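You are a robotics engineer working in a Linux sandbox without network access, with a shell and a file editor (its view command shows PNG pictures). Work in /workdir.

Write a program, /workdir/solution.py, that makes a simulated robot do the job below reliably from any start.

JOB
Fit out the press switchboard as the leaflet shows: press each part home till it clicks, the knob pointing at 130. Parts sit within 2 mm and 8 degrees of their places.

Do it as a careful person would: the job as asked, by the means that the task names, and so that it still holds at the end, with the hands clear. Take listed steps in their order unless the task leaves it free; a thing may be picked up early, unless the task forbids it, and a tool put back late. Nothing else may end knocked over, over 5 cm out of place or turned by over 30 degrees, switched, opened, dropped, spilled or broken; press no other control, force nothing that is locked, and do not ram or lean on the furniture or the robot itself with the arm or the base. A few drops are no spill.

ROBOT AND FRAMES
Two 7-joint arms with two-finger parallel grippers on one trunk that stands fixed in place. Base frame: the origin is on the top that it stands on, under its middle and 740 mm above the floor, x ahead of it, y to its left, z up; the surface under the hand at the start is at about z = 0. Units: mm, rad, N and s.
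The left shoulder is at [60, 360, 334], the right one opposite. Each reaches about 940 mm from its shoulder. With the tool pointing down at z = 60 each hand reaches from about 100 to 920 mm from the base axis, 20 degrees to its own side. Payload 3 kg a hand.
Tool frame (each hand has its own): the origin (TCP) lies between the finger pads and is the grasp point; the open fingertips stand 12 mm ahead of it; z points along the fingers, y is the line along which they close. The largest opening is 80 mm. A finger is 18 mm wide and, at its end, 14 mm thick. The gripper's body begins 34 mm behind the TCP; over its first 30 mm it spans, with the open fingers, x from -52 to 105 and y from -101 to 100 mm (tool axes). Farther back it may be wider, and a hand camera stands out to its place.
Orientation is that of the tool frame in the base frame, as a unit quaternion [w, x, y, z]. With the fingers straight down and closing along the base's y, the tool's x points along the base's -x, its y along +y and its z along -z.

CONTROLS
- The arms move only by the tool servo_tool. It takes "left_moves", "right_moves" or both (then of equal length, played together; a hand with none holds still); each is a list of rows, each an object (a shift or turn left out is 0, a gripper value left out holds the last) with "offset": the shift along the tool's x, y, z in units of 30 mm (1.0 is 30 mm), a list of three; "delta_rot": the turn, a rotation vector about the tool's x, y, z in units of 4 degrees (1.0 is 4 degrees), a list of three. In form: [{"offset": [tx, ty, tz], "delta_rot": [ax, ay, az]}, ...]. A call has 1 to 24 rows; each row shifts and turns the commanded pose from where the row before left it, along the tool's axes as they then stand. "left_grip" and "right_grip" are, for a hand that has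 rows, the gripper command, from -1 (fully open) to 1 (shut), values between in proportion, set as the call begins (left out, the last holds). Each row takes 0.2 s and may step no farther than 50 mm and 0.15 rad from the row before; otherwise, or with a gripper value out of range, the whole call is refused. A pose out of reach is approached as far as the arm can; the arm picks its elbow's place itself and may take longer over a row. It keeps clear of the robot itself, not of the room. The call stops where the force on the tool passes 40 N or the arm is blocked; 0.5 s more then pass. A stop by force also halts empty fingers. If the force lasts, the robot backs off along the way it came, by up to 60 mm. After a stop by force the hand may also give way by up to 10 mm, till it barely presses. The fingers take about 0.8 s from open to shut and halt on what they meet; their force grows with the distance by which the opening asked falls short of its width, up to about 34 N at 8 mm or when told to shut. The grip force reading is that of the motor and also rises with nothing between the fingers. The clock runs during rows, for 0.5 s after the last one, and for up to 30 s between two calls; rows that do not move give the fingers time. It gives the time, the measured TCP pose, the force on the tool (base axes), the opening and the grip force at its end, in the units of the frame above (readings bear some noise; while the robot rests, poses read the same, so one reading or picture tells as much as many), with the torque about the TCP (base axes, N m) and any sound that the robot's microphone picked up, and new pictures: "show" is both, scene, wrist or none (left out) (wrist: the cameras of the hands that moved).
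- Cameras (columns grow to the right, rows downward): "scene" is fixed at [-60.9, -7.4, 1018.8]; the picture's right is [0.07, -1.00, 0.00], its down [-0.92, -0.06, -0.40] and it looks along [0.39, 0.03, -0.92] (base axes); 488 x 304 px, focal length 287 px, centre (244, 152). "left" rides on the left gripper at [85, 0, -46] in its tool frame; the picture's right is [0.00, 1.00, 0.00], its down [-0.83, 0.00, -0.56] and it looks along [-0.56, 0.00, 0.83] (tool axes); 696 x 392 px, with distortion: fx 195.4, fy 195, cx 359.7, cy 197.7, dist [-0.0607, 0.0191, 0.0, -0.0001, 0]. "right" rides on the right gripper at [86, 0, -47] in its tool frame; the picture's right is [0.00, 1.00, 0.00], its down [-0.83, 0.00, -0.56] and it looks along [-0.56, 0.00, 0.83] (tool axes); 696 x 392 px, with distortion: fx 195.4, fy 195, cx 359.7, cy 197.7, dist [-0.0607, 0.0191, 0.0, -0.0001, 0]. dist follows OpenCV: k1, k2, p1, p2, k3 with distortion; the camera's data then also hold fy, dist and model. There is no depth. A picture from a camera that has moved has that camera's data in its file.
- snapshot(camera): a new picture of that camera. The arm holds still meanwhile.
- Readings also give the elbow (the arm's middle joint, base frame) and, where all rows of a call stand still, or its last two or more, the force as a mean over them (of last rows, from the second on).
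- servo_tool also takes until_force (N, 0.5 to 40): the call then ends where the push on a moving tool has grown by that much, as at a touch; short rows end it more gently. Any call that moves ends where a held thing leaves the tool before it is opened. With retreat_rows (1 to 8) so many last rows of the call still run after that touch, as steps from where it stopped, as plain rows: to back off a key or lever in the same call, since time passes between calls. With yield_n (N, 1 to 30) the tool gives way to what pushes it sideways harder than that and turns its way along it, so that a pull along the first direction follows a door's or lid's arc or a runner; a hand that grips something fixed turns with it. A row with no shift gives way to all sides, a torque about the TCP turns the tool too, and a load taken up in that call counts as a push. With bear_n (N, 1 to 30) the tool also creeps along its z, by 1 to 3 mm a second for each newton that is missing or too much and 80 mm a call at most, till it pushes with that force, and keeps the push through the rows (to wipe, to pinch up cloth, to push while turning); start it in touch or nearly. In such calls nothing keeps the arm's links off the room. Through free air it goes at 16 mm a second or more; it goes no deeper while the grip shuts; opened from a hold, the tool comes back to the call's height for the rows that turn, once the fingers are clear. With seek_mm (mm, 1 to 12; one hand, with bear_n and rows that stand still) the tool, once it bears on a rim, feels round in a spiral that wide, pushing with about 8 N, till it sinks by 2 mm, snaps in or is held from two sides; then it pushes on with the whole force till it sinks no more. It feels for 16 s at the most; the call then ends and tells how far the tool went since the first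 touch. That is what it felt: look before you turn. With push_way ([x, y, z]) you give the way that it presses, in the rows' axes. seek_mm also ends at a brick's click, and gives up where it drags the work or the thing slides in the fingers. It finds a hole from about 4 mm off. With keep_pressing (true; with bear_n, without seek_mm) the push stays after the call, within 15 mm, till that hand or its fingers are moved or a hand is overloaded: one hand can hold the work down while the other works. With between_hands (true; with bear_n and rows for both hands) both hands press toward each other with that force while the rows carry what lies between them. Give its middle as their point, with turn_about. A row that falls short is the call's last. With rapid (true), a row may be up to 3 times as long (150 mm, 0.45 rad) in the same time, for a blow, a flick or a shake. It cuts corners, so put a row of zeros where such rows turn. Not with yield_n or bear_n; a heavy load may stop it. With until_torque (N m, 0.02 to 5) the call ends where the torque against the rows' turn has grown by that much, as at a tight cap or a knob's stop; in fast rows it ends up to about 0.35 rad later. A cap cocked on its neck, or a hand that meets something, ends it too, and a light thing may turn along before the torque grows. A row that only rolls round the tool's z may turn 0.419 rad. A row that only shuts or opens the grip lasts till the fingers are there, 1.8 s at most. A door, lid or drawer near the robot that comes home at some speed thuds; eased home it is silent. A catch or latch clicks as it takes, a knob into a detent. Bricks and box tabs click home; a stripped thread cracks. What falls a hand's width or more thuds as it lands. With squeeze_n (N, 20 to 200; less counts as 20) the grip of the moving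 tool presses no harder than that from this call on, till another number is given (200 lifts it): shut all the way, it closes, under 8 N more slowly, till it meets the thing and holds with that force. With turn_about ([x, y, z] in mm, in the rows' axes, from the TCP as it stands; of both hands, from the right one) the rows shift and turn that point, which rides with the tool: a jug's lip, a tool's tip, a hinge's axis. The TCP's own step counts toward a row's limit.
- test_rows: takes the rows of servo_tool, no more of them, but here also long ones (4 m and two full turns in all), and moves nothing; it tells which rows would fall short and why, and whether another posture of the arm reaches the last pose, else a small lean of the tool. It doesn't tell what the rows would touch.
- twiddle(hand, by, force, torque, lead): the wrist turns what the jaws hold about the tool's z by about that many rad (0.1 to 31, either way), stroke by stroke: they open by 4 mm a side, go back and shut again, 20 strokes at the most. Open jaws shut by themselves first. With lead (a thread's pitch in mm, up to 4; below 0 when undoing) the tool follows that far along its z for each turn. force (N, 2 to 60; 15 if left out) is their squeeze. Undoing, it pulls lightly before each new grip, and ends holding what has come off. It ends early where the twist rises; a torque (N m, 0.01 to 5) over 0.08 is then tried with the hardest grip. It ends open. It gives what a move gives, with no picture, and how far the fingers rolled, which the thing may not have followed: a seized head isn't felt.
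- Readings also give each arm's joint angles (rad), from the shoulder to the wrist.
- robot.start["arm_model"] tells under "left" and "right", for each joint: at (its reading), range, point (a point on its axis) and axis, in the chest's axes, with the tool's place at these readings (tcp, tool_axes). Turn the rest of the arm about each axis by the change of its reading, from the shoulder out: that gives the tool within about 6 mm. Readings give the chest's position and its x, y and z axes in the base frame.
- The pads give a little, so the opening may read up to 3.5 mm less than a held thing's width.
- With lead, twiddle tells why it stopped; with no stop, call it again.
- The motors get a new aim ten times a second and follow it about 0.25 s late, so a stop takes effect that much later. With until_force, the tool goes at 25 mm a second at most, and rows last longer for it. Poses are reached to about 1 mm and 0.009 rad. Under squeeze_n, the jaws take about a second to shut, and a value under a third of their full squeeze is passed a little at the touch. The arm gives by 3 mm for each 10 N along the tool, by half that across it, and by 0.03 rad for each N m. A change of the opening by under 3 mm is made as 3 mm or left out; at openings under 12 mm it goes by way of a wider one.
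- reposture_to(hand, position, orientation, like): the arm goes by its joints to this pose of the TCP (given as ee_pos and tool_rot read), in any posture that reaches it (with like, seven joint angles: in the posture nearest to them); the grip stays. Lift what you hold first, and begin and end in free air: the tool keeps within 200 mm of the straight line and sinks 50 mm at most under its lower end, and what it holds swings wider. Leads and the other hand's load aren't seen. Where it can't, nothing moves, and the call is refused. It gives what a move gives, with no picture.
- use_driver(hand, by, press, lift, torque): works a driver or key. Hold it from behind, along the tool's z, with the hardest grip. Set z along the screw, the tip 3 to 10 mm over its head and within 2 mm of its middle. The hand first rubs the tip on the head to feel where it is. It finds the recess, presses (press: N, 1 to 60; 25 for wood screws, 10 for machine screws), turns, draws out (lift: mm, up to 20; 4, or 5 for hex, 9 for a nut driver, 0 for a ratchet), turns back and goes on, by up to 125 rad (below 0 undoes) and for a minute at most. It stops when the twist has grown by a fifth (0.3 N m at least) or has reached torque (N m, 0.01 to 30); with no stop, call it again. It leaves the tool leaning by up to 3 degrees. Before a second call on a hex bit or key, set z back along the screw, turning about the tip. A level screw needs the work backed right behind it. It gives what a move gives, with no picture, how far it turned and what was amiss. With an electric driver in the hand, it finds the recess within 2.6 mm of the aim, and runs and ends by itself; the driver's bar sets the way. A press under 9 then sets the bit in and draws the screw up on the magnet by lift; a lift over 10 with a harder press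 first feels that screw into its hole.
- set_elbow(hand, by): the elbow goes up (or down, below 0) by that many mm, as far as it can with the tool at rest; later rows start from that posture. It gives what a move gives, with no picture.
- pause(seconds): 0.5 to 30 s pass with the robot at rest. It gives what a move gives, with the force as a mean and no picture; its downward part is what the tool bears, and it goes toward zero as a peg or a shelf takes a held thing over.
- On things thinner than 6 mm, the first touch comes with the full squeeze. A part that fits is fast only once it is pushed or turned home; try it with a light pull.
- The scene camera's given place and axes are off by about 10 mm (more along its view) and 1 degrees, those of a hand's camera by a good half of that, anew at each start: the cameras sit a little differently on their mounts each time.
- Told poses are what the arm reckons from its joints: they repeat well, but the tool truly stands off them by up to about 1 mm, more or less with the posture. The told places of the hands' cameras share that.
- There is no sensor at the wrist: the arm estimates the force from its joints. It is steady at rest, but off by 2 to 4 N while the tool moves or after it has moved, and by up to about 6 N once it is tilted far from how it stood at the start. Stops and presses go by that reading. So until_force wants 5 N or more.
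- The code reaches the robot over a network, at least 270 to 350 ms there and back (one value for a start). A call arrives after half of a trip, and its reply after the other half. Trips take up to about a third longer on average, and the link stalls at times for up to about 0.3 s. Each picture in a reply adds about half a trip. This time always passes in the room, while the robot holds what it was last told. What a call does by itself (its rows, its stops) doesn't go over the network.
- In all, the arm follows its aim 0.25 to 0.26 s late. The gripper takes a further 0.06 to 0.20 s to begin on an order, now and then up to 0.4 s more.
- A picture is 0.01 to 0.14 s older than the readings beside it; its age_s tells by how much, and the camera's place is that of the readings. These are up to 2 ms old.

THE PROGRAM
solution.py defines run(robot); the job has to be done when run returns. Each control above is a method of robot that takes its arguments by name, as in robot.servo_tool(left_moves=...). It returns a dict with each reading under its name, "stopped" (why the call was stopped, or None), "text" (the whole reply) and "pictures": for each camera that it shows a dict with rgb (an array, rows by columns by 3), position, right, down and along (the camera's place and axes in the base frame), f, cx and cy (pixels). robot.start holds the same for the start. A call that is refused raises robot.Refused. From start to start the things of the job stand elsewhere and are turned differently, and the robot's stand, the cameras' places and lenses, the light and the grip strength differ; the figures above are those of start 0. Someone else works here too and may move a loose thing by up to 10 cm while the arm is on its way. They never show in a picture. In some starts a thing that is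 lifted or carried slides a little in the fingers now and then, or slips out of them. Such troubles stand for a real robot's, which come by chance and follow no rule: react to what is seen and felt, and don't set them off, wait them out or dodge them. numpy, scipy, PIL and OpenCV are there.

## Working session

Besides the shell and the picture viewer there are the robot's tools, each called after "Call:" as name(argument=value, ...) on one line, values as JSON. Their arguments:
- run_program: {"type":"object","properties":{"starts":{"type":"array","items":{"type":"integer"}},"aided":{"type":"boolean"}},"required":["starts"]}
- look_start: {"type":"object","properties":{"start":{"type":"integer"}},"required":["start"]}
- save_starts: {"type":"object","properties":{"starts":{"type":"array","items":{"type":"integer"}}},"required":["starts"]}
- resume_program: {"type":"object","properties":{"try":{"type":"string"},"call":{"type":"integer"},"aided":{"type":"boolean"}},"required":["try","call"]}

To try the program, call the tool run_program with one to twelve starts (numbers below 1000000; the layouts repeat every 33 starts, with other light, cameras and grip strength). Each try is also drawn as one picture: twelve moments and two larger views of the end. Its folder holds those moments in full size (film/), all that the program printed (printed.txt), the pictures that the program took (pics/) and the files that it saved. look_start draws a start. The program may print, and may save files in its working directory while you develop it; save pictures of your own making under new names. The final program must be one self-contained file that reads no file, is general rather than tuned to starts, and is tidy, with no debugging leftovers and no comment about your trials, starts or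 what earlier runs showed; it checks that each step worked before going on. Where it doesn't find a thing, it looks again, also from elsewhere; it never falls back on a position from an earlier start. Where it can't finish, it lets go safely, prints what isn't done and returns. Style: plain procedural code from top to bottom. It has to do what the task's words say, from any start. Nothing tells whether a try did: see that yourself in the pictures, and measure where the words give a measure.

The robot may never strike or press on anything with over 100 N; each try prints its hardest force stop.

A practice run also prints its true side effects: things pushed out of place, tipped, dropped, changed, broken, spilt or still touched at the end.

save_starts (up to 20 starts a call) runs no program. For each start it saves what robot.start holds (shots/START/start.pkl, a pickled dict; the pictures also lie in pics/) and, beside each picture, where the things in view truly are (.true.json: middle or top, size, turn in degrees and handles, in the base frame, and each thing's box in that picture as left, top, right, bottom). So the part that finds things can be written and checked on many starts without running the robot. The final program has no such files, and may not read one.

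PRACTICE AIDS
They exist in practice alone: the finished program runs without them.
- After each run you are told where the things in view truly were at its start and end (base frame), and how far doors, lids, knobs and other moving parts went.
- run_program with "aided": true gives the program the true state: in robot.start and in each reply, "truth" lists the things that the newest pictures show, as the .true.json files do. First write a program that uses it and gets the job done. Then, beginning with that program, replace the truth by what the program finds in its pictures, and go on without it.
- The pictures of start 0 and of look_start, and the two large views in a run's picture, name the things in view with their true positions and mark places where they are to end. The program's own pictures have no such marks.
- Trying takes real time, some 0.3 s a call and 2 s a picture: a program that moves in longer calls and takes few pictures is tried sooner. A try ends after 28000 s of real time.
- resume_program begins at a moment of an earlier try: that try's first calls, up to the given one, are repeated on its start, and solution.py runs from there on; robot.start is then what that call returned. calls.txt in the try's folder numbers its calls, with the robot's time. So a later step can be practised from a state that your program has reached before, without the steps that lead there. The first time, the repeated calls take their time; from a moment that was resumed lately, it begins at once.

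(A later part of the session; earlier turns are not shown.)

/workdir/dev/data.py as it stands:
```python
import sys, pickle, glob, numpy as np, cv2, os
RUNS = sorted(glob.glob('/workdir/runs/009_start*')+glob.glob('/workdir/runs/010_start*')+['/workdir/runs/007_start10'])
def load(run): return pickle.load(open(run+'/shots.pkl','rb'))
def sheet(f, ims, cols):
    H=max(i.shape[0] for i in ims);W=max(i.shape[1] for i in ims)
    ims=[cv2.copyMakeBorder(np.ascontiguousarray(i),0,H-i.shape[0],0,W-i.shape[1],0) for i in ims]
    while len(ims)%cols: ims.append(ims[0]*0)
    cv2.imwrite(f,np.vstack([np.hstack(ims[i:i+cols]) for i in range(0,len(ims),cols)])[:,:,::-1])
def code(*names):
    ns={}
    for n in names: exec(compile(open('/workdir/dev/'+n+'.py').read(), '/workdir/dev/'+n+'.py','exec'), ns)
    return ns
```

```bash
cd /workdir && cat dev/p5_plan.py dev/lib.py; cat tmp/p.py
```

```text
# ---------------------------------------------------------------- choosing grips

# Where a part can be taken: the axis along which the jaws close and two corners of what lies between them.
LAMP_GRIPS = [(1, (-4, -10.7, 0), (4, 10.7, 14)), (2, (-4.5, -4.5, -11), (4.5, 4.5, 18))]
GRIPS = {"fuse": [(0, (-22, -6.5, 8), (22, 6.5, 25)), (0, (-30, -11, 0), (30, 11, 8)), (1, (-20, -7.2, 8), (20, 7.2, 25)),
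                  (1, (-28, -12, 0), (28, 12, 8)), (2, (-12, -6.5, 0), (12, 6.5, 26))],
         "relay": [(0, (-18, -13, 2), (18, 13, 40)), (1, (-16, -15, 2), (16, 15, 40))]
         + [(2, (x - 4, y - 4, -11), (x + 4, y + 4, 42)) for x, y in RELAY_PINS],
         "timer": [(0, (-22, -20, 2), (22, 20, 54)), (1, (-20, -22, 2), (20, 22, 54))]
         + [(2, (x - 4, y - 4, -11), (x + 4, y + 4, 56)) for x, y in TIMER_PINS],
         "red lamp": LAMP_GRIPS, "green lamp": LAMP_GRIPS,
         "knob": [(1, (-4, -16, 0), (4, 16, 16)), (2, (-10, -10, 0), (10, 10, 20))],
         "cover": [(0, (-14.5, -29, 0), (14.5, 29, 22)), (1, (-14, -29.5, 0), (14, 29.5, 22))]}
# A grasp: the tool's pose in the part's frame and at the pick, the width held, the opening that clears the whole
# part, and a number shared by the grasps that differ by a shift alone.
GRASP = np.dtype([("tool", float, (4, 4)), ("pick", float, (4, 4)), ("width", float), ("spread", float),
                  ("cost", float), ("family", int)])
FLOOR = [block([-500, -500, -50], [500, 500, 0])]
LIFT, HOVER = 85.0, 45.0


@functools.cache
def grasp_table(kind):
    """All ways to hold a part; they cost less the more of the pads bears on it and the nearer to its middle."""
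    cells, points, found = lattice(np.arange(-8.5, 9), [0], np.arange(-8.5, 9)), HULLS[kind]["points"], []
    for axis, low, high in GRIPS[kind]:
        middle, half, face = np.add(low, high) / 2, np.subtract(high, low) / 2, np.arange(3) != axis
        closing, across = np.eye(3)[axis], np.eye(3)[face]
        centres = middle + lattice(*(np.linspace(-h - 3, h + 3, 11 + 2 * (h > 6)) for h in half[face])) @ across
        in_the_way = [shape["points"] for shape in SHAPES[kind]
                      if np.abs(shape["points"][:, axis] - middle[axis]).max() > half[axis] + 2]
        spread = min(80, 2 * np.abs(points[:, axis] - middle[axis]).max() + 11)
        for lean, roll in itertools.product(np.radians(np.arange(0, 360, 4)), (1, -1)):
            ahead = [np.sin(lean), -np.cos(lean)] @ across
            rot = np.column_stack([np.cross(roll * closing, ahead), roll * closing, ahead])
            spots = centres[:, None] + cells @ rot.T
            touch = np.all(np.abs(spots - middle) < half, axis=2)
            area = np.maximum(touch.sum(1), 1)
            off = (spots * touch[..., None]).sum(1) / area[:, None] - SHAPES[kind][0]["middle"]
            good = (area > 58) & ((centres - 3 * ahead) @ ahead - (points @ ahead).min() < 28)
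            for solid_points in in_the_way:
                over = (spots > solid_points.min(0) - 1.5) & (spots < solid_points.max(0) + 1.5)
                good &= ~over[..., face].all(2).any(1)
            grasps = np.zeros(good.sum(), GRASP)
            grasps["tool"] = pose(rot=rot)
            grasps["tool"][:, :3, 3] = centres[good] - 3 * ahead
            grasps["cost"] = (110 / area + np.abs(off) @ (face / [6, 6, 30]))[good] + (axis == 2)
            grasps["width"], grasps["spread"], grasps["family"] = 2 * half[axis], spread, len(found)
            found.append(grasps)
    return np.concatenate(found)


def tightness(tools, widths, spreads, blocks):
    """How little room the hand has at each of some tool poses; infinite where it might touch something."""
    costs = np.full(len(tools), np.inf)
    downward = (tools[:, 2, 2] < -0.15) & (np.abs(tools[:, 2, 1]) < 0.55)
    for width, spread in set(zip(widths[downward], spreads[downward])):
        which = np.nonzero(downward & (widths == width) & (spreads == spread))[0]
        shut, body = hand_points(width)
        fingers = np.vstack([shut, hand_points(spread)[0]])
        costs[which] = 0
        for points, least, enough, weight in ((fingers[::19], 1.3, 2, 0), (body[::13], 4, 5, 0), (fingers, 1.3, 4, 1), (body, 4, 14, 1)):
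            if len(which):
                placed = points @ tools[which, :3, :3].transpose(0, 2, 1) + tools[which, None, :3, 3]
                room = clearance(placed, blocks, far=enough)
                costs[which] += np.where(room > least, weight * ((enough - room) / (enough - least)) ** 2, np.inf)
                which = which[room > least]
    return costs


def cheapest(grasps, extra):
    """The grasps that remain possible once a cost is added to each, the cheapest first."""
    grasps = grasps[np.isfinite(extra)]
    grasps["cost"] += extra[np.isfinite(extra)]
    return grasps[np.argsort(grasps["cost"])]


def distinct(grasps):
    return grasps[np.sort(np.unique(grasps["family"], return_index=True)[1])]


def pickings(kind, at, blocks):
    """The grasps that can take a part where it lies. Round parts are taken from any side, and jaws that would
    have to close on a slant may also close on the level."""
    spins = [0.0]
    if kind in ROUND:
        spins = np.arctan2(-at[2, 1], -at[2, 0]) + np.arange(6 if abs(at[2, 2]) > 0.7 else 1) * np.pi / 6
    found, middle = [], middle_of(kind, at)
    for spin, axis in itertools.product(spins, range(3)):
        frame, table = at @ pose(rot=about(2, spin)), grasp_table(kind)
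        closing = frame[:3, axis]
        slant = np.arcsin(np.clip(closing[2], -1, 1))
        for righted in ([] if abs(slant) > 0.6 else [0] if abs(slant) < 0.1 else [0, 1]):
            stance = nudged(frame, np.append([0, 0, 0], righted * slant * unit(np.cross(UP, closing))), middle)
            grasps = table[(np.abs(table["tool"][:, axis, 1]) > 0.5) & (table["tool"][:, :3, 2] @ stance[2, :3] < -0.15)]
            grasps["pick"], grasps["tool"] = stance @ grasps["tool"], pose(rot=about(2, spin)) @ grasps["tool"]
            grasps["family"] += 10000 * len(found)
            grasps["cost"] += 2 * righted
            found.append(grasps)
    grasps = np.concatenate(found)
    return cheapest(grasps, tightness(grasps["pick"], grasps["width"], grasps["spread"], blocks))


def puttings(grasps, target, blocks, seated):
    """Those of some grasps that can also let go of the part at a target; upright ones cost less."""
    tools = target @ grasps["tool"]
    spreads = grasps["width"] + 8 if seated else grasps["spread"]
    return cheapest(grasps, tightness(tools, grasps["width"], spreads, blocks) + (1 + tools[:, 2, 2]) * (3 if seated else 1))


def easiest_leg(legs, blocks, known, hands=HANDS, worst=np.inf):
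    """Of some (cost, grasp, pick, target), the one that an arm does most easily; None if there is none below worst.

    known keeps the arms' strain at the tool poses that have been weighed.
    """
    best = None
    for (cost, grasp, pick, target), hand in itertools.product(sorted(legs, key=lambda leg: leg[0]), hands):
        for tool, height in ((pick, LIFT), (target @ grasp["tool"], HOVER)):
            if tool is not None and cost < worst:
                key = hand, height, *(tool[:3] * [20, 20, 20, 0.1]).round().ravel()
                if key not in known:
                    known[key] = best_posture(hand, [shifted(tool, height * UP), tool], blocks)[1] / 2
                cost += known[key]
        if cost < worst:
            worst, best = cost, {"hand": hand, "grasp": grasp, "pick": pick, "target": target, "cost": cost, "seated": False}
    return best


def seat_poses(job, kind, seat):
    count = {"fuse": 2, "cover": 2, "red lamp": 20, "green lamp": 20}.get(kind, 1)
    return [job["board"] @ pose(seat, about(2, 2 * np.pi * k / count)) for k in range(count)]


def seating_legs(job, kind, seat, grasps, blocks):
    return [(grasp["cost"], grasp, grasp["pick"], target) for target in seat_poses(job, kind, seat)
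            for grasp in distinct(puttings(grasps, target, blocks, True))]


def free_spots(job, kind, blocks):
    """Roomy places on the mat or the bench, well off the mat's edge, some within easy reach of each arm."""
    places = lattice(np.arange(-280, 101, 20), np.arange(-500, 501, 20), [0])
    beyond = (np.abs(places[:, :2]) - [140, 380]).max(1)
    places[:, 2] = MAT_TOP * (beyond < 0)
    places = carry(job["board"], places[np.abs(beyond) > HULLS[kind]["radius"] + 25 * (beyond > 0) + 5])
    standing = [(frame, half) for frame, half in blocks if frame[2, 3] + np.abs(frame[2, :3]) @ half > MAT_TOP + 5]
    room = clearance(places[:, None] + 10 * UP, standing, far=130)
    spots = []
    for hand in HANDS:
        distance = np.linalg.norm((places - SHOULDER[hand])[:, :2], axis=1)
        merit = np.where(room > HULLS[kind]["radius"] + 10, room - np.maximum(0, np.abs(distance - 440) - 120), -np.inf)
        for _ in range(6):
            best = merit.argmax()
            spots += [places[best]] * bool(merit[best] > -300 and not any((places[best] == spot).all() for spot in spots))
            merit[np.linalg.norm(places - places[best], axis=1) < 90] = -np.inf
    return spots


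def best_laying(job, part, seat, grasps, blocks, known, hands=HANDS, worst=np.inf):
    """The leg that lays the part down where it is best taken to its seat from, or else on another face or spot."""
    kind, down = part["kind"], -part["pose"][2, :3]
    moves = np.array([pose(spot, about(2, yaw)) for spot in free_spots(job, kind, blocks) for yaw in np.arange(12) * np.pi / 6])
    options = []
    for way in rest_ways(kind, down):
        flat = laid(kind, np.eye(3), way, np.zeros(3), 0.0)
        firsts = distinct(puttings(grasps, flat, FLOOR, False))
        firsts = firsts[np.unique(np.arange(4).tolist() + [6, 10, 16, 24, 36])[:np.searchsorted([0, 1, 2, 3, 6, 10, 16, 24, 36], len(firsts))]]
        if not len(firsts):
            continue
        onward, seconds = seating_legs(job, kind, seat, pickings(kind, flat, FLOOR), blocks), []
        for hand in HANDS:
            legs = [(cost, grasp, None, target) for cost, grasp, _, target in onward]
            for _ in range(3):
                leg = easiest_leg(legs, blocks, known, [hand])
                seconds += [leg] * bool(leg)
                legs = [other_leg for other_leg in legs if leg and other_leg[1]["family"] != leg["grasp"]["family"]]
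        both = np.concatenate([firsts, np.array([leg["grasp"] for leg in seconds], GRASP)])
        extra = np.array([tightness(moves @ flat @ grasp["tool"], np.full(len(moves), grasp["width"]), np.full(len(moves), grasp["spread"]), blocks)
                          - tightness((flat @ grasp["tool"])[None], grasp["width"][None], grasp["spread"][None], FLOOR) for grasp in both]).T
        for at, costs in zip(moves @ flat, extra + both["cost"]):
            there = [(cost, grasp, grasp["pick"], at) for cost, grasp in zip(costs, firsts)]
            onward = [(cost, leg["grasp"], at @ leg["grasp"]["tool"], leg["target"]) for cost, leg in zip(costs[len(firsts):], seconds)]
            stuck = 16 + 4 * (way @ down > 0.9)
            options.append((costs[:len(firsts)].min() + costs[len(firsts):].min(initial=stuck), there, onward, stuck))
    best, weighed = None, 0
    for least, there, onward, stuck in sorted(options, key=lambda option: option[0]):
        weighed += best is not None
        if least >= worst or (weighed > 150 and best["onward"]):
            break
        second = easiest_leg(onward, blocks, known, worst=worst - min(leg[0] for leg in there))
        rest = second["cost"] if second else stuck
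        first = easiest_leg(there, blocks, known, hands, worst - rest)
        if first:
            worst = first["cost"] + rest
            best = {**first, "cost": worst, "onward": second}
    return best


def plan_leg(job, part, seat, grasps=None, hands=HANDS):
    """What to do next with a part, or with one that is held in a given grasp: seat it, or lay it down anew."""
    blocks, known = obstacles(job, part), {}
    if grasps is None:
        grasps = pickings(part["kind"], part["pose"], blocks)
    direct = easiest_leg(seating_legs(job, part["kind"], seat, grasps, blocks), blocks, known, hands)
    if direct and direct["cost"] < 6:
        return {**direct, "seated": True}
    laying = best_laying(job, part, seat, grasps, blocks, known, hands, direct["cost"] if direct else np.inf)
    return laying or (direct and {**direct, "seated": True})
import sys; sys.path.insert(0,'/workdir/dev')
from data import *
import time,re
globals().update(NS:=code('p1_geom','devtools','p2_models','p3_arm','p4_vision','p5_plan','p6_task'))
np.set_printoptions(precision=2,suppress=True,linewidth=170)
NS['log']=lambda job,*w: print(*w)
def stream(run):
    out=[None]
    with open(glob.glob('/workdir/runs/'+run)[0]+'/views.pkl','rb') as f:
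        while True:
            try: v,j=pickle.load(f)
            except EOFError: return out
            v['rgb']=v['rgb'].astype(np.float32); j.update(failed=[],hands=HANDS,heard=[]); out.append((v,j))
def pic(v,text=''):
    im=(255*(v['rgb']/255)**0.8).astype(np.uint8); cv2.putText(im,text,(3,16),0,.55,(255,255,0),1); return im
def overlay(job,view,shapes,frame,others,half=None,sc=2,reach=2,at=None,text=''):
    cam=camera_of(job,view); e=outline(view,cam,shapes,frame,others,2.5)
    im=(255*(view['rgb']/255)**0.75).astype(np.uint8); o=np.zeros(2)
    if half:
        c=np.round(project(view,cam,frame[:3,3] if at is None else at)); o=c-half
        im=cv2.getRectSubPix(im,(2*half+1,2*half+1),(float(c[0]),float(c[1])))
    im=cv2.resize(im,None,fx=sc,fy=sc,interpolation=cv2.INTER_CUBIC)
    if len(e['points']):
        off,cl=find_edges(view,e,reach)
        for p,a,b in zip(e['pixels'],off,cl):
            q=np.round((p-o+.5)*sc-.5).astype(int)
            cv2.circle(im,(int(q[0]),int(q[1])),0 if sc<3 else 1,(0,255,255) if abs(a)<0.7 and b>.25 else (255,0,255),-1)
    cv2.putText(im,text,(2,12),0,0.42,(255,255,0),1)
    return im
import sys; sys.path.insert(0,'/workdir/dev')
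from data import *
import time
np.set_printoptions(precision=2,suppress=True,linewidth=170)
globals().update(NS:=code('p1_geom','devtools','p2_models','p3_arm','p4_vision','p5_plan'))
from multiprocessing import Pool
KIND={'fuse carrier':'fuse','heater relay':'relay','press timer':'timer','red pilot lamp':'red lamp','green pilot lamp':'green lamp','heat knob':'knob','terminal cover':'cover'}
CAL=pickle.load(open('/workdir/tmp/cal.pkl','rb')); R=pickle.load(open('/workdir/tmp/fits.pkl','rb'))
def scene(run):
    job=CAL[run]
    found=[(KIND[r[1][0]],r[2]) for r in R if r[0]==run]; job['parts']=[]
    for kind,seat in SEATS:
        m=[k for k,f in enumerate(found) if f[0]==kind]
        job['parts'].append(dict(kind=kind,seat=np.array(seat,float),pose=found.pop(m[0])[1] if m else None,exact=True,held=False))
    return job
def describe(job,w):
    a=w['pick']; b=w['target']@w['grasp']['tool']
    f=lambda t:'%s%2.0f'%('c' if t[2,0]<0 else 'b',np.degrees(np.arccos(-t[2,2])))
    s='%s w%2.0f %.1f %s>%s az%4.0f'%(w['hand'][0],w['grasp']['width'],w['cost'],f(a),f(b),np.degrees(np.arctan2(-b[1,2],-b[0,2])))
    if 'onward' in w: s+=' lay %s %s THEN '%(carry(inverse(job['board']),w['target'][:3,3])[:2].round(),-w['target'][2,:3].round(1))+(describe(job,w['onward']) if w['onward'] else 'stuck')
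    return s
def one(run):
    job=scene(run); out=[]
    for part in job['parts']:
        if part['pose'] is not None and (len(sys.argv)<2 or part['kind'] in sys.argv[1]):
            t=time.time(); w=plan_leg(job,part,part['seat'])
            out.append((part['kind'],'%-3s %-5s %s %s %2.0fs %s'%(run.split('start')[1],part['kind'][:5],carry(inverse(job['board']),part['pose'][:3,3])[:2].round(),-part['pose'][2,:3].round(1),time.time()-t,describe(job,w) if w else 'NONE')))
        part['pose']=seat_poses(job,part['kind'],part['seat'])[0]
    return out
if __name__=='__main__':
    for k,l in sorted(sum(Pool(2).map(one,RUNS,1),[]),key=lambda x:x[0]): print(' '.join(l.split()))
```

```bash
cd /workdir && cat dev/p6_task.py
```

```text
# ---------------------------------------------------------------- looking round

# Where the camera is held and what it is turned to, in the switchboard's frame, for the left hand; mirrored for the right.
BOARD_VIEWS = [((-40, 250, 300), (-20, 220, 0)), ((0, 130, 220), (20, 10, 60)), ((-110, 0, 220), (10, 0, 60)),
               ((90, 20, 230), (20, 20, 60)), ((0, -120, 230), (20, 0, 60))]
SEARCH_VIEWS = [[((-40, 300, 300), (-40, 290, 0)), ((-140, 110, 280), (-100, 130, 0))],
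                [((60, 370, 250), (40, 380, 0)), ((-170, 350, 250), (-170, 350, 0)), ((70, 150, 260), (80, 130, 0))],
                [((-60, 520, 330), (-60, 520, 0)), ((-220, 170, 330), (-250, 170, 0)), ((120, 240, 300), (200, 220, 0))]]


def look(job, hand, eye, target):
    """A view from a place toward a target; None if the hand can't get there."""
    for _, joints, tool in viewpoints(job, hand, np.array(eye, float), target, airspace(job))[:3]:
        if travel(job, hand, joints, tool):
            return take_view(job, hand)
    return None


def look_on_board(job, hand, side, eye, target):
    mirror = [1, 1 if side == "left" else -1, 1]
    return look(job, hand, *carry(job["board"], np.array([eye, target]) * mirror))


def calibrate(job, hand, views):
    """Fit the hand camera's mount and the switchboard's pose to views all round it; the pose, or None."""
    board = job["board"]
    level = pose(board[:3, 3] * [1, 1, 0], about(2, turn_vector(board[:3, :3])[2]))
    views += filter(None, (look_on_board(job, hand, hand, *places) for places in BOARD_VIEWS))
    share = 0
    for count in range(1, len(views) + 1):
        board, share, _ = fit(job, views[:count], SWITCHBOARD, board, [(UNDERLAY + [TABLE], board)],
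                              (12, 8, 5, 3) if count < len(views) else (8, 5, 3, 2, 2),
                              np.diag([20, 20, 3, 0.003, 0.003, 0.1]), level, calibrate=True)
    log(job, "calibrated", hand, len(views), "%.2f" % share, board[:3, 3], job["mount"][hand][:3, 3])  # DEV
    return board if share > 0.3 else None


def find_board(job):
    """Find the switchboard and bring both hands' reckoning into line with it; the views taken, or None."""
    for hand, y in (("right", -220), ("left", 150), ("right", -480), ("left", 400), ("right", -50)):
        job["board"], job["mount"][hand] = None, pose()
        views = list(filter(None, [look(job, hand, [300, y, 450], [365, y, 0])]))
        board, match = spot_board(job, views[0]) if views else (None, 0)
        if match > 0.5:
            job["board"] = board
            job["board"] = calibrate(job, hand, views)
        if job["board"] is not None:
            break
    else:
        return None
    hand, more = other(hand), []
    board = calibrate(job, hand, more)
    if board is None:
        job["hands"] = [other(hand)]
        return views
    shift = job["shift"][hand] = job["board"][:3, 3] - board[:3, 3]
    job["aim"][hand] = shifted(job["aim"][hand], shift)
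    return views + [{**view, "told": shifted(view["told"], shift), "tool": shifted(view["tool"], shift)} for view in more]


def close_ups(job, place):
    """Views of a place from different sides, one after the other, by the hand that gets round it more easily."""
    blocks, bench, choices = airspace(job), bench_of(job), []
    for hand in job["hands"]:
        ways = []
        for angle in np.arange(8) * np.pi / 4:
            for slope, distance in ((0.6, 160), (0.35, 200)):
                back = about(2, angle) @ about(1, slope) @ UP
                hidden = cast(bench, place + back * distance, -back[None])[0][0] < distance - 25
                found = [] if hidden else viewpoints(job, hand, place + back * distance, place, blocks)
                if found:
                    ways.append((found[0][0] + 4 * (0.6 - slope), angle, *found[0][1:]))
                    break
        order = []
        while ways:
            order.append(min(ways, key=lambda way: way[0] + 8 * max([np.cos(way[1] - taken[1]) for taken in order] + [0])))
            ways = [way for way in ways if way is not order[-1]]
        parked = np.abs(joints_of(job, hand) - PARKED).max() < 0.4
        choices.append((sum(way[0] for way in order[:3]) + 6 * max(0, 4 - len(order)) + 3 * parked, hand, order))
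    _, hand, order = min(choices, key=lambda choice: choice[0])
    for _, _, joints, tool in order:
        if travel(job, hand, joints, tool):
            yield take_view(job, hand)


def measure(job, part, place):
    """Take the part's exact pose from close views of a place; False if it isn't there."""
    views = []
    for view in close_ups(job, place):
        views.append(view)
        if len(views) == 1 and not touching_planes(job, views, part, place):
            break
        if len(views) >= (4 if part["kind"] == "knob" else 3):
            at, share = pose_from_views(job, views, part, place)
            log(job, "measured", part["kind"], view["hand"], "%.2f" % share, at is not None and (carry(inverse(job["board"]), middle_of(part["kind"], at)), -at[2, :3], job["dev"]))  # DEV
            if share > 0.27:
                part["pose"] = at
                return True
            if share < 0.15 or len(views) > 4:
                break
    return False


def search_views(job, stage):
    views = []
    for side in sorted(HANDS, key=lambda hand: -np.abs(joints_of(job, hand) - PARKED).max()):
        for places in SEARCH_VIEWS[stage]:
            views += [look_on_board(job, side, side, *places) or look_on_board(job, other(side), side, *places)]
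    return list(filter(None, views))


def find_parts(job, needed, views=()):
    """Measure every loose part whose pose isn't known, looking farther and farther for those of the needed kind."""
    views = list(views)
    for part in job["parts"]:
        if part["pose"] is None and part["last seen"] is not None:
            measure(job, part, part["last seen"])
        part["last seen"] = None
    for stage in range(len(SEARCH_VIEWS) + 1):
        lost = [part for part in job["parts"] if part["pose"] is None]
        if not lost or (stage > 1 and all(part["kind"] != needed for part in lost)):
            return
        if stage < len(SEARCH_VIEWS) and (stage or not views):
            views += search_views(job, stage)
        elif stage:
            views = search_views(job, 0) + search_views(job, 1)
        for part in lost:
            places = [place for score, place in sightings(job, views, part)[:2 + stage] if score > 0.06]
            log(job, "sightings", part["kind"], [carry(inverse(job["board"]), place)[:2] for place in places])  # DEV
            any(measure(job, part, place) for place in places)


def forget(part):
    if part["pose"] is not None:
        part["last seen"], part["pose"] = middle_of(part["kind"], part["pose"]), None


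def still_there(job, view, part):
    """The part's pose as a new view shows it; None if the view shows that it has been moved."""
    at, share, evidence = fit(job, [view], SHAPES[part["kind"]], part["pose"], scenery(job, part), (4, 2, 2),
                              np.diag([1.5, 1.5, 0.3, 0.005, 0.005, 0.02]))
    log(job, "  still", part["kind"], "%.2f %.0f" % (share, evidence), brief(at, part["pose"]))  # DEV
    if (share < 0.2 and evidence < -8) or gap(at, part["pose"])[0] > 5:
        return None
    return at if share > 0.25 else part["pose"]


# ---------------------------------------------------------------- handling the parts

def reach(job, hand, tool, height):
    """Bring the tool to a height over a pose, in a posture from which it can go straight down to it."""
    above = shifted(tool, height * UP)
    for near in (joints_of(job, hand), None, PARKED):
        joints = best_posture(hand, [above, tool], obstacles(job), near)[0]
        if joints is None or job["now"]["stopped"] and job["held"][hand] and not holding(job, hand):
            return False
        if travel(job, hand, joints, above):
            return True
    return False


def holding(job, hand):
    return abs(opening(job, hand) - job["held"][hand]) < 0.25 * job["held"][hand]


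def settle(job, hand, goal):
    """Take out what is left of the tool's distance from a goal."""
    miss = goal[:3, 3] - measured(job, hand)[:3, 3]
    if 0.35 < np.linalg.norm(miss) < 4:
        move(job, hand, shifted(job["aim"][hand], miss))


def rise(job, hand, height):
    return move(job, hand, shifted(job["aim"][hand], height * UP), 15)


def pick(job, part, leg):
    """Take the part as planned, unless it or a neighbour has been moved; True if it is in the hand."""
    hand, grasp, tool = leg["hand"], leg["grasp"], leg["pick"]
    set_opening(job, hand, grasp["spread"])
    if not reach(job, hand, tool, LIFT):
        job["failed"].append((hand, tool))
        return False
    view = take_view(job, hand)
    near = [thing for thing in job["parts"] if thing["pose"] is not None and not thing["seated"]
            and gap(thing["pose"], tool)[0] < 200]
    poses = [still_there(job, view, thing) for thing in near]
    for thing, at in zip(near, poses):
        if at is None and not thing["doubted"]:
            forget(thing)
        elif at is not None and thing is part:
            tool = at @ inverse(part["pose"]) @ tool
        thing["doubted"] = at is None
    if any(thing["pose"] is None for thing in near):
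        return False
    forget(part)
    move(job, hand, shifted(tool, 40 * UP), until_force=15)
    if not job["now"]["stopped"]:
        move(job, hand, tool, 8, until_force=15)
    log(job, "  at pick", brief(measured(job, hand), tool), job["now"]["stopped"], job["now"][hand + "_force"])  # DEV
    if gap(measured(job, hand), tool)[0] < 3:
        settle(job, hand, tool)
        set_opening(job, hand, 0)
        log(job, "  gripped", opening(job, hand), grasp["width"], job["now"][hand + "_force"])  # DEV
        if abs(opening(job, hand) - grasp["width"]) < 3 + 0.12 * grasp["width"]:
            job["held"][hand] = opening(job, hand)
            rise(job, hand, LIFT)
            return True
        set_opening(job, hand, grasp["spread"])
    job["failed"].append((hand, tool))
    move(job, hand, shifted(tool, LIFT * UP), 15)
    return False


def seen_in_hand(job, view, part, expected):
    """The tool's pose in the held part's frame, from a view; None if the part can't be made out."""
    kind, at, axes = part["kind"], view["tool"] @ inverse(expected), view["tool"][:3, :3]
    others, results = scenery(job, part), []
    for wide, shifts, turns in ((1, [0], [0]), (4, (-6, 0, 6), (-0.3, 0, 0.3))):
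        spread = np.kron(np.eye(2), axes) * ([1.5 * wide, 0.3, 1.5 * wide, 0.01 * wide, 0.04 * wide, 0.01 * wide])
        for x, z, angle in itertools.product(shifts, shifts, turns):
            start = nudged(at, np.concatenate([axes @ [x, 0, z], axes[:, 1] * angle]), view["tool"][:3, 3])
            results.append(fit(job, [view], SHAPES[kind], start, others, (6, 4, 2, 2), spread, at))
        best = max(results, key=lambda result: result[2])
        log(job, "  in hand", "%.2f %.0f" % best[1:], brief(inverse(view["tool"]) @ best[0], inverse(expected)))  # DEV
        if best[1] > (0.35 if wide == 1 else 0.22):
            return inverse(best[0]) @ view["tool"]
    return None


def board_correction(job, view, part, grasp):
    """The small move that takes the switchboard from its known pose to where this view shows it."""
    others = [(UNDERLAY + [TABLE], job["board"]), (SHAPES[part["kind"]], view["tool"] @ inverse(grasp))] + scenery(job, part)[1:]
    board, share, _ = fit(job, [view], SWITCHBOARD, job["board"], others, (3, 2, 2), np.diag([0.7, 0.7, 0.4, 0.001, 0.001, 0.003]))
    log(job, "  board", "%.2f" % share, brief(board, job["board"]))  # DEV
    return board @ inverse(job["board"]) if share > 0.3 else pose()


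def clicked(job):
    return any(word in sound for sound in job["heard"] for word in ("snap", "click"))


def push_in(job, hand, kind, tool):
    """Feel the held part into its socket and press it; how far it then stands above its seat."""
    lead = shifted(tool, (19 if kind == "cover" else 14) * UP)
    move(job, hand, lead, 10, until_force=15)
    settle(job, hand, lead)
    log(job, "  at lead", brief(measured(job, hand), lead), job["now"]["stopped"])  # DEV
    hold_still(job, hand, 10, bear_n=25, seek_mm=4, push_way=(-tool[2, :3]).tolist())
    job["aim"][hand] = measured(job, hand)
    log(job, "  pushed", brief(measured(job, hand), tool), job["heard"], job["now"]["stopped"], job["now"]["text"][-330:].replace("\n", " / "))  # DEV
    return (measured(job, hand)[:3, 3] - tool[:3, 3])[2]


def press_home(job, part):
    """Press on the top of a part that stands in its socket with the closed fingertips."""
    top = carry(part["pose"], [0, 0, HULLS[part["kind"]]["points"][:, 2].max() + 12])
    tools = np.array([pose(top, about(2, yaw) @ about(0, np.pi)) for yaw in np.arange(24) * np.pi / 12])
    blocks = obstacles(job, part)
    room = tightness(tools, np.zeros(len(tools)), np.zeros(len(tools)), blocks)
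    costs = [(cost + best_posture(hand, [shifted(tool, HOVER * UP), tool], blocks)[1], hand, k)
             for hand in job["hands"] for k, (tool, cost) in enumerate(zip(tools, room)) if np.isfinite(cost)]
    for _, hand, k in sorted(costs)[:3]:
        set_opening(job, hand, 0)
        if reach(job, hand, tools[k], HOVER):
            move(job, hand, shifted(tools[k], 12 * UP), 10, until_force=15)
            hold_still(job, hand, 20, bear_n=30)
            log(job, "  pressed", brief(measured(job, hand), tools[k]), job["heard"], job["now"]["stopped"])  # DEV
            job["aim"][hand] = measured(job, hand)
            rise(job, hand, HOVER + 20)
            return


def let_go(job, hand, spread, height):
    set_opening(job, hand, spread)
    job["held"][hand] = None
    rise(job, hand, height)


def deliver(job, part, seat, leg):
    """Carry the held part to its target, and seat it or lay it down there; plan anew if it has slid in the hand."""
    hand, kind, grasp = leg["hand"], part["kind"], leg["grasp"].copy()
    for attempt in range(7):
        arrived = reach(job, hand, leg["target"] @ grasp["tool"], HOVER)
        if not holding(job, hand):
            break
        view = take_view(job, hand)
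        seen = seen_in_hand(job, view, part, grasp["tool"])
        grasp["tool"] = grasp["tool"] if seen is None else seen
        tool = leg["target"] @ grasp["tool"]
        spread = grasp["width"] + 8 if leg["seated"] else grasp["spread"]
        roomy = np.isfinite(tightness(shifted(tool, 2.5 * UP)[None], grasp["width"][None], np.array([spread]), obstacles(job))[0])
        if arrived and roomy and not leg["seated"]:
            move(job, hand, shifted(tool, 0.5 * UP), 6, until_force=10)
            log(job, "  laid", brief(measured(job, hand), tool), job["now"]["stopped"])  # DEV
            let_go(job, hand, spread, LIFT)
            part["last seen"] = middle_of(kind, leg["target"])
            return
        if arrived and roomy:
            job["heard"].clear()
            tool = board_correction(job, view, part, grasp["tool"]) @ tool
            proud = push_in(job, hand, kind, tool)
            if clicked(job) or proud < 6:
                let_go(job, hand, spread, HOVER + 20)
                part["pose"] = leg["target"]
                if not clicked(job):
                    press_home(job, part)
                part["seated"] = clicked(job)
                if not part["seated"]:
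                    forget(part)
                return
            rise(job, hand, HOVER - proud)
            if attempt < 2:
                continue
        job["failed"].append((hand, tool))
        grasp["cost"] = 0
        part["pose"] = view["tool"] @ inverse(grasp["tool"])
        leg = plan_leg(job, part, seat, np.array([grasp]), [hand])
        part["pose"] = None
        log(job, "replan", describe(job, leg))  # DEV
        if not leg:
            break
    part["last seen"] = measured(job, hand)[:3, 3] * [1, 1, 0] + 25 * UP
    log(job, "lost", kind, opening(job, hand), job["now"]["stopped"])  # DEV
    set_opening(job, hand, 80)
    job["held"][hand] = None


def fit_part(job, kind, seat):
    """Get a part of this kind into a seat; True once it has clicked home."""
    for _ in range(10):
        find_parts(job, kind)
        loose = [part for part in job["parts"] if part["kind"] == kind and part["pose"] is not None and not part["seated"]]
        legs = [(plan_leg(job, part, seat, hands=job["hands"]), part) for part in loose]
        log(job, "plans", kind, [describe(job, leg) for leg, _ in legs])  # DEV
        legs = [(leg, part) for leg, part in legs if leg]
        if not legs:
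            return False
        leg, part = min(legs, key=lambda pair: pair[0]["cost"])
        if pick(job, part, leg):
            deliver(job, part, seat, leg)
        if part["seated"]:
            return True
    return False


def start_job(robot):
    job = {"robot": robot, "now": robot.start, "heard": [], "failed": [], "board": None, "hands": HANDS,
           "held": dict.fromkeys(HANDS), "shift": dict.fromkeys(HANDS, np.zeros(3)), "mount": dict.fromkeys(HANDS, pose()),
           "parts": [{"kind": kind, "pose": None, "last seen": None, "doubted": False, "seated": False} for kind, _ in SEATS]}
    job["aim"] = {hand: measured(job, hand) for hand in HANDS}
    job["camera to tool"] = {hand: inverse(told_camera(robot.start["pictures"][hand])) @ job["aim"][hand] for hand in HANDS}
    return job


def run(robot):
    job = start_job(robot)
    for hand in HANDS:
        x, y, _ = job["aim"][hand][:3, 3]
        if x > 420:
            move(job, hand, pose([420, y + 0.35 * (SHOULDER[hand][1] - y), 370], job["aim"][hand][:3, :3]), 30)
    views = find_board(job)
    to_do = list(SEATS)
    if views:
        find_parts(job, to_do[0][0], views)
        while to_do and fit_part(job, *to_do[0]):
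            to_do.pop(0)
    for hand in HANDS:
        travel(job, hand, PARKED)
    print("Not done: " + ", ".join(kind for kind, _ in to_do) if to_do else "All parts have clicked home.")
```

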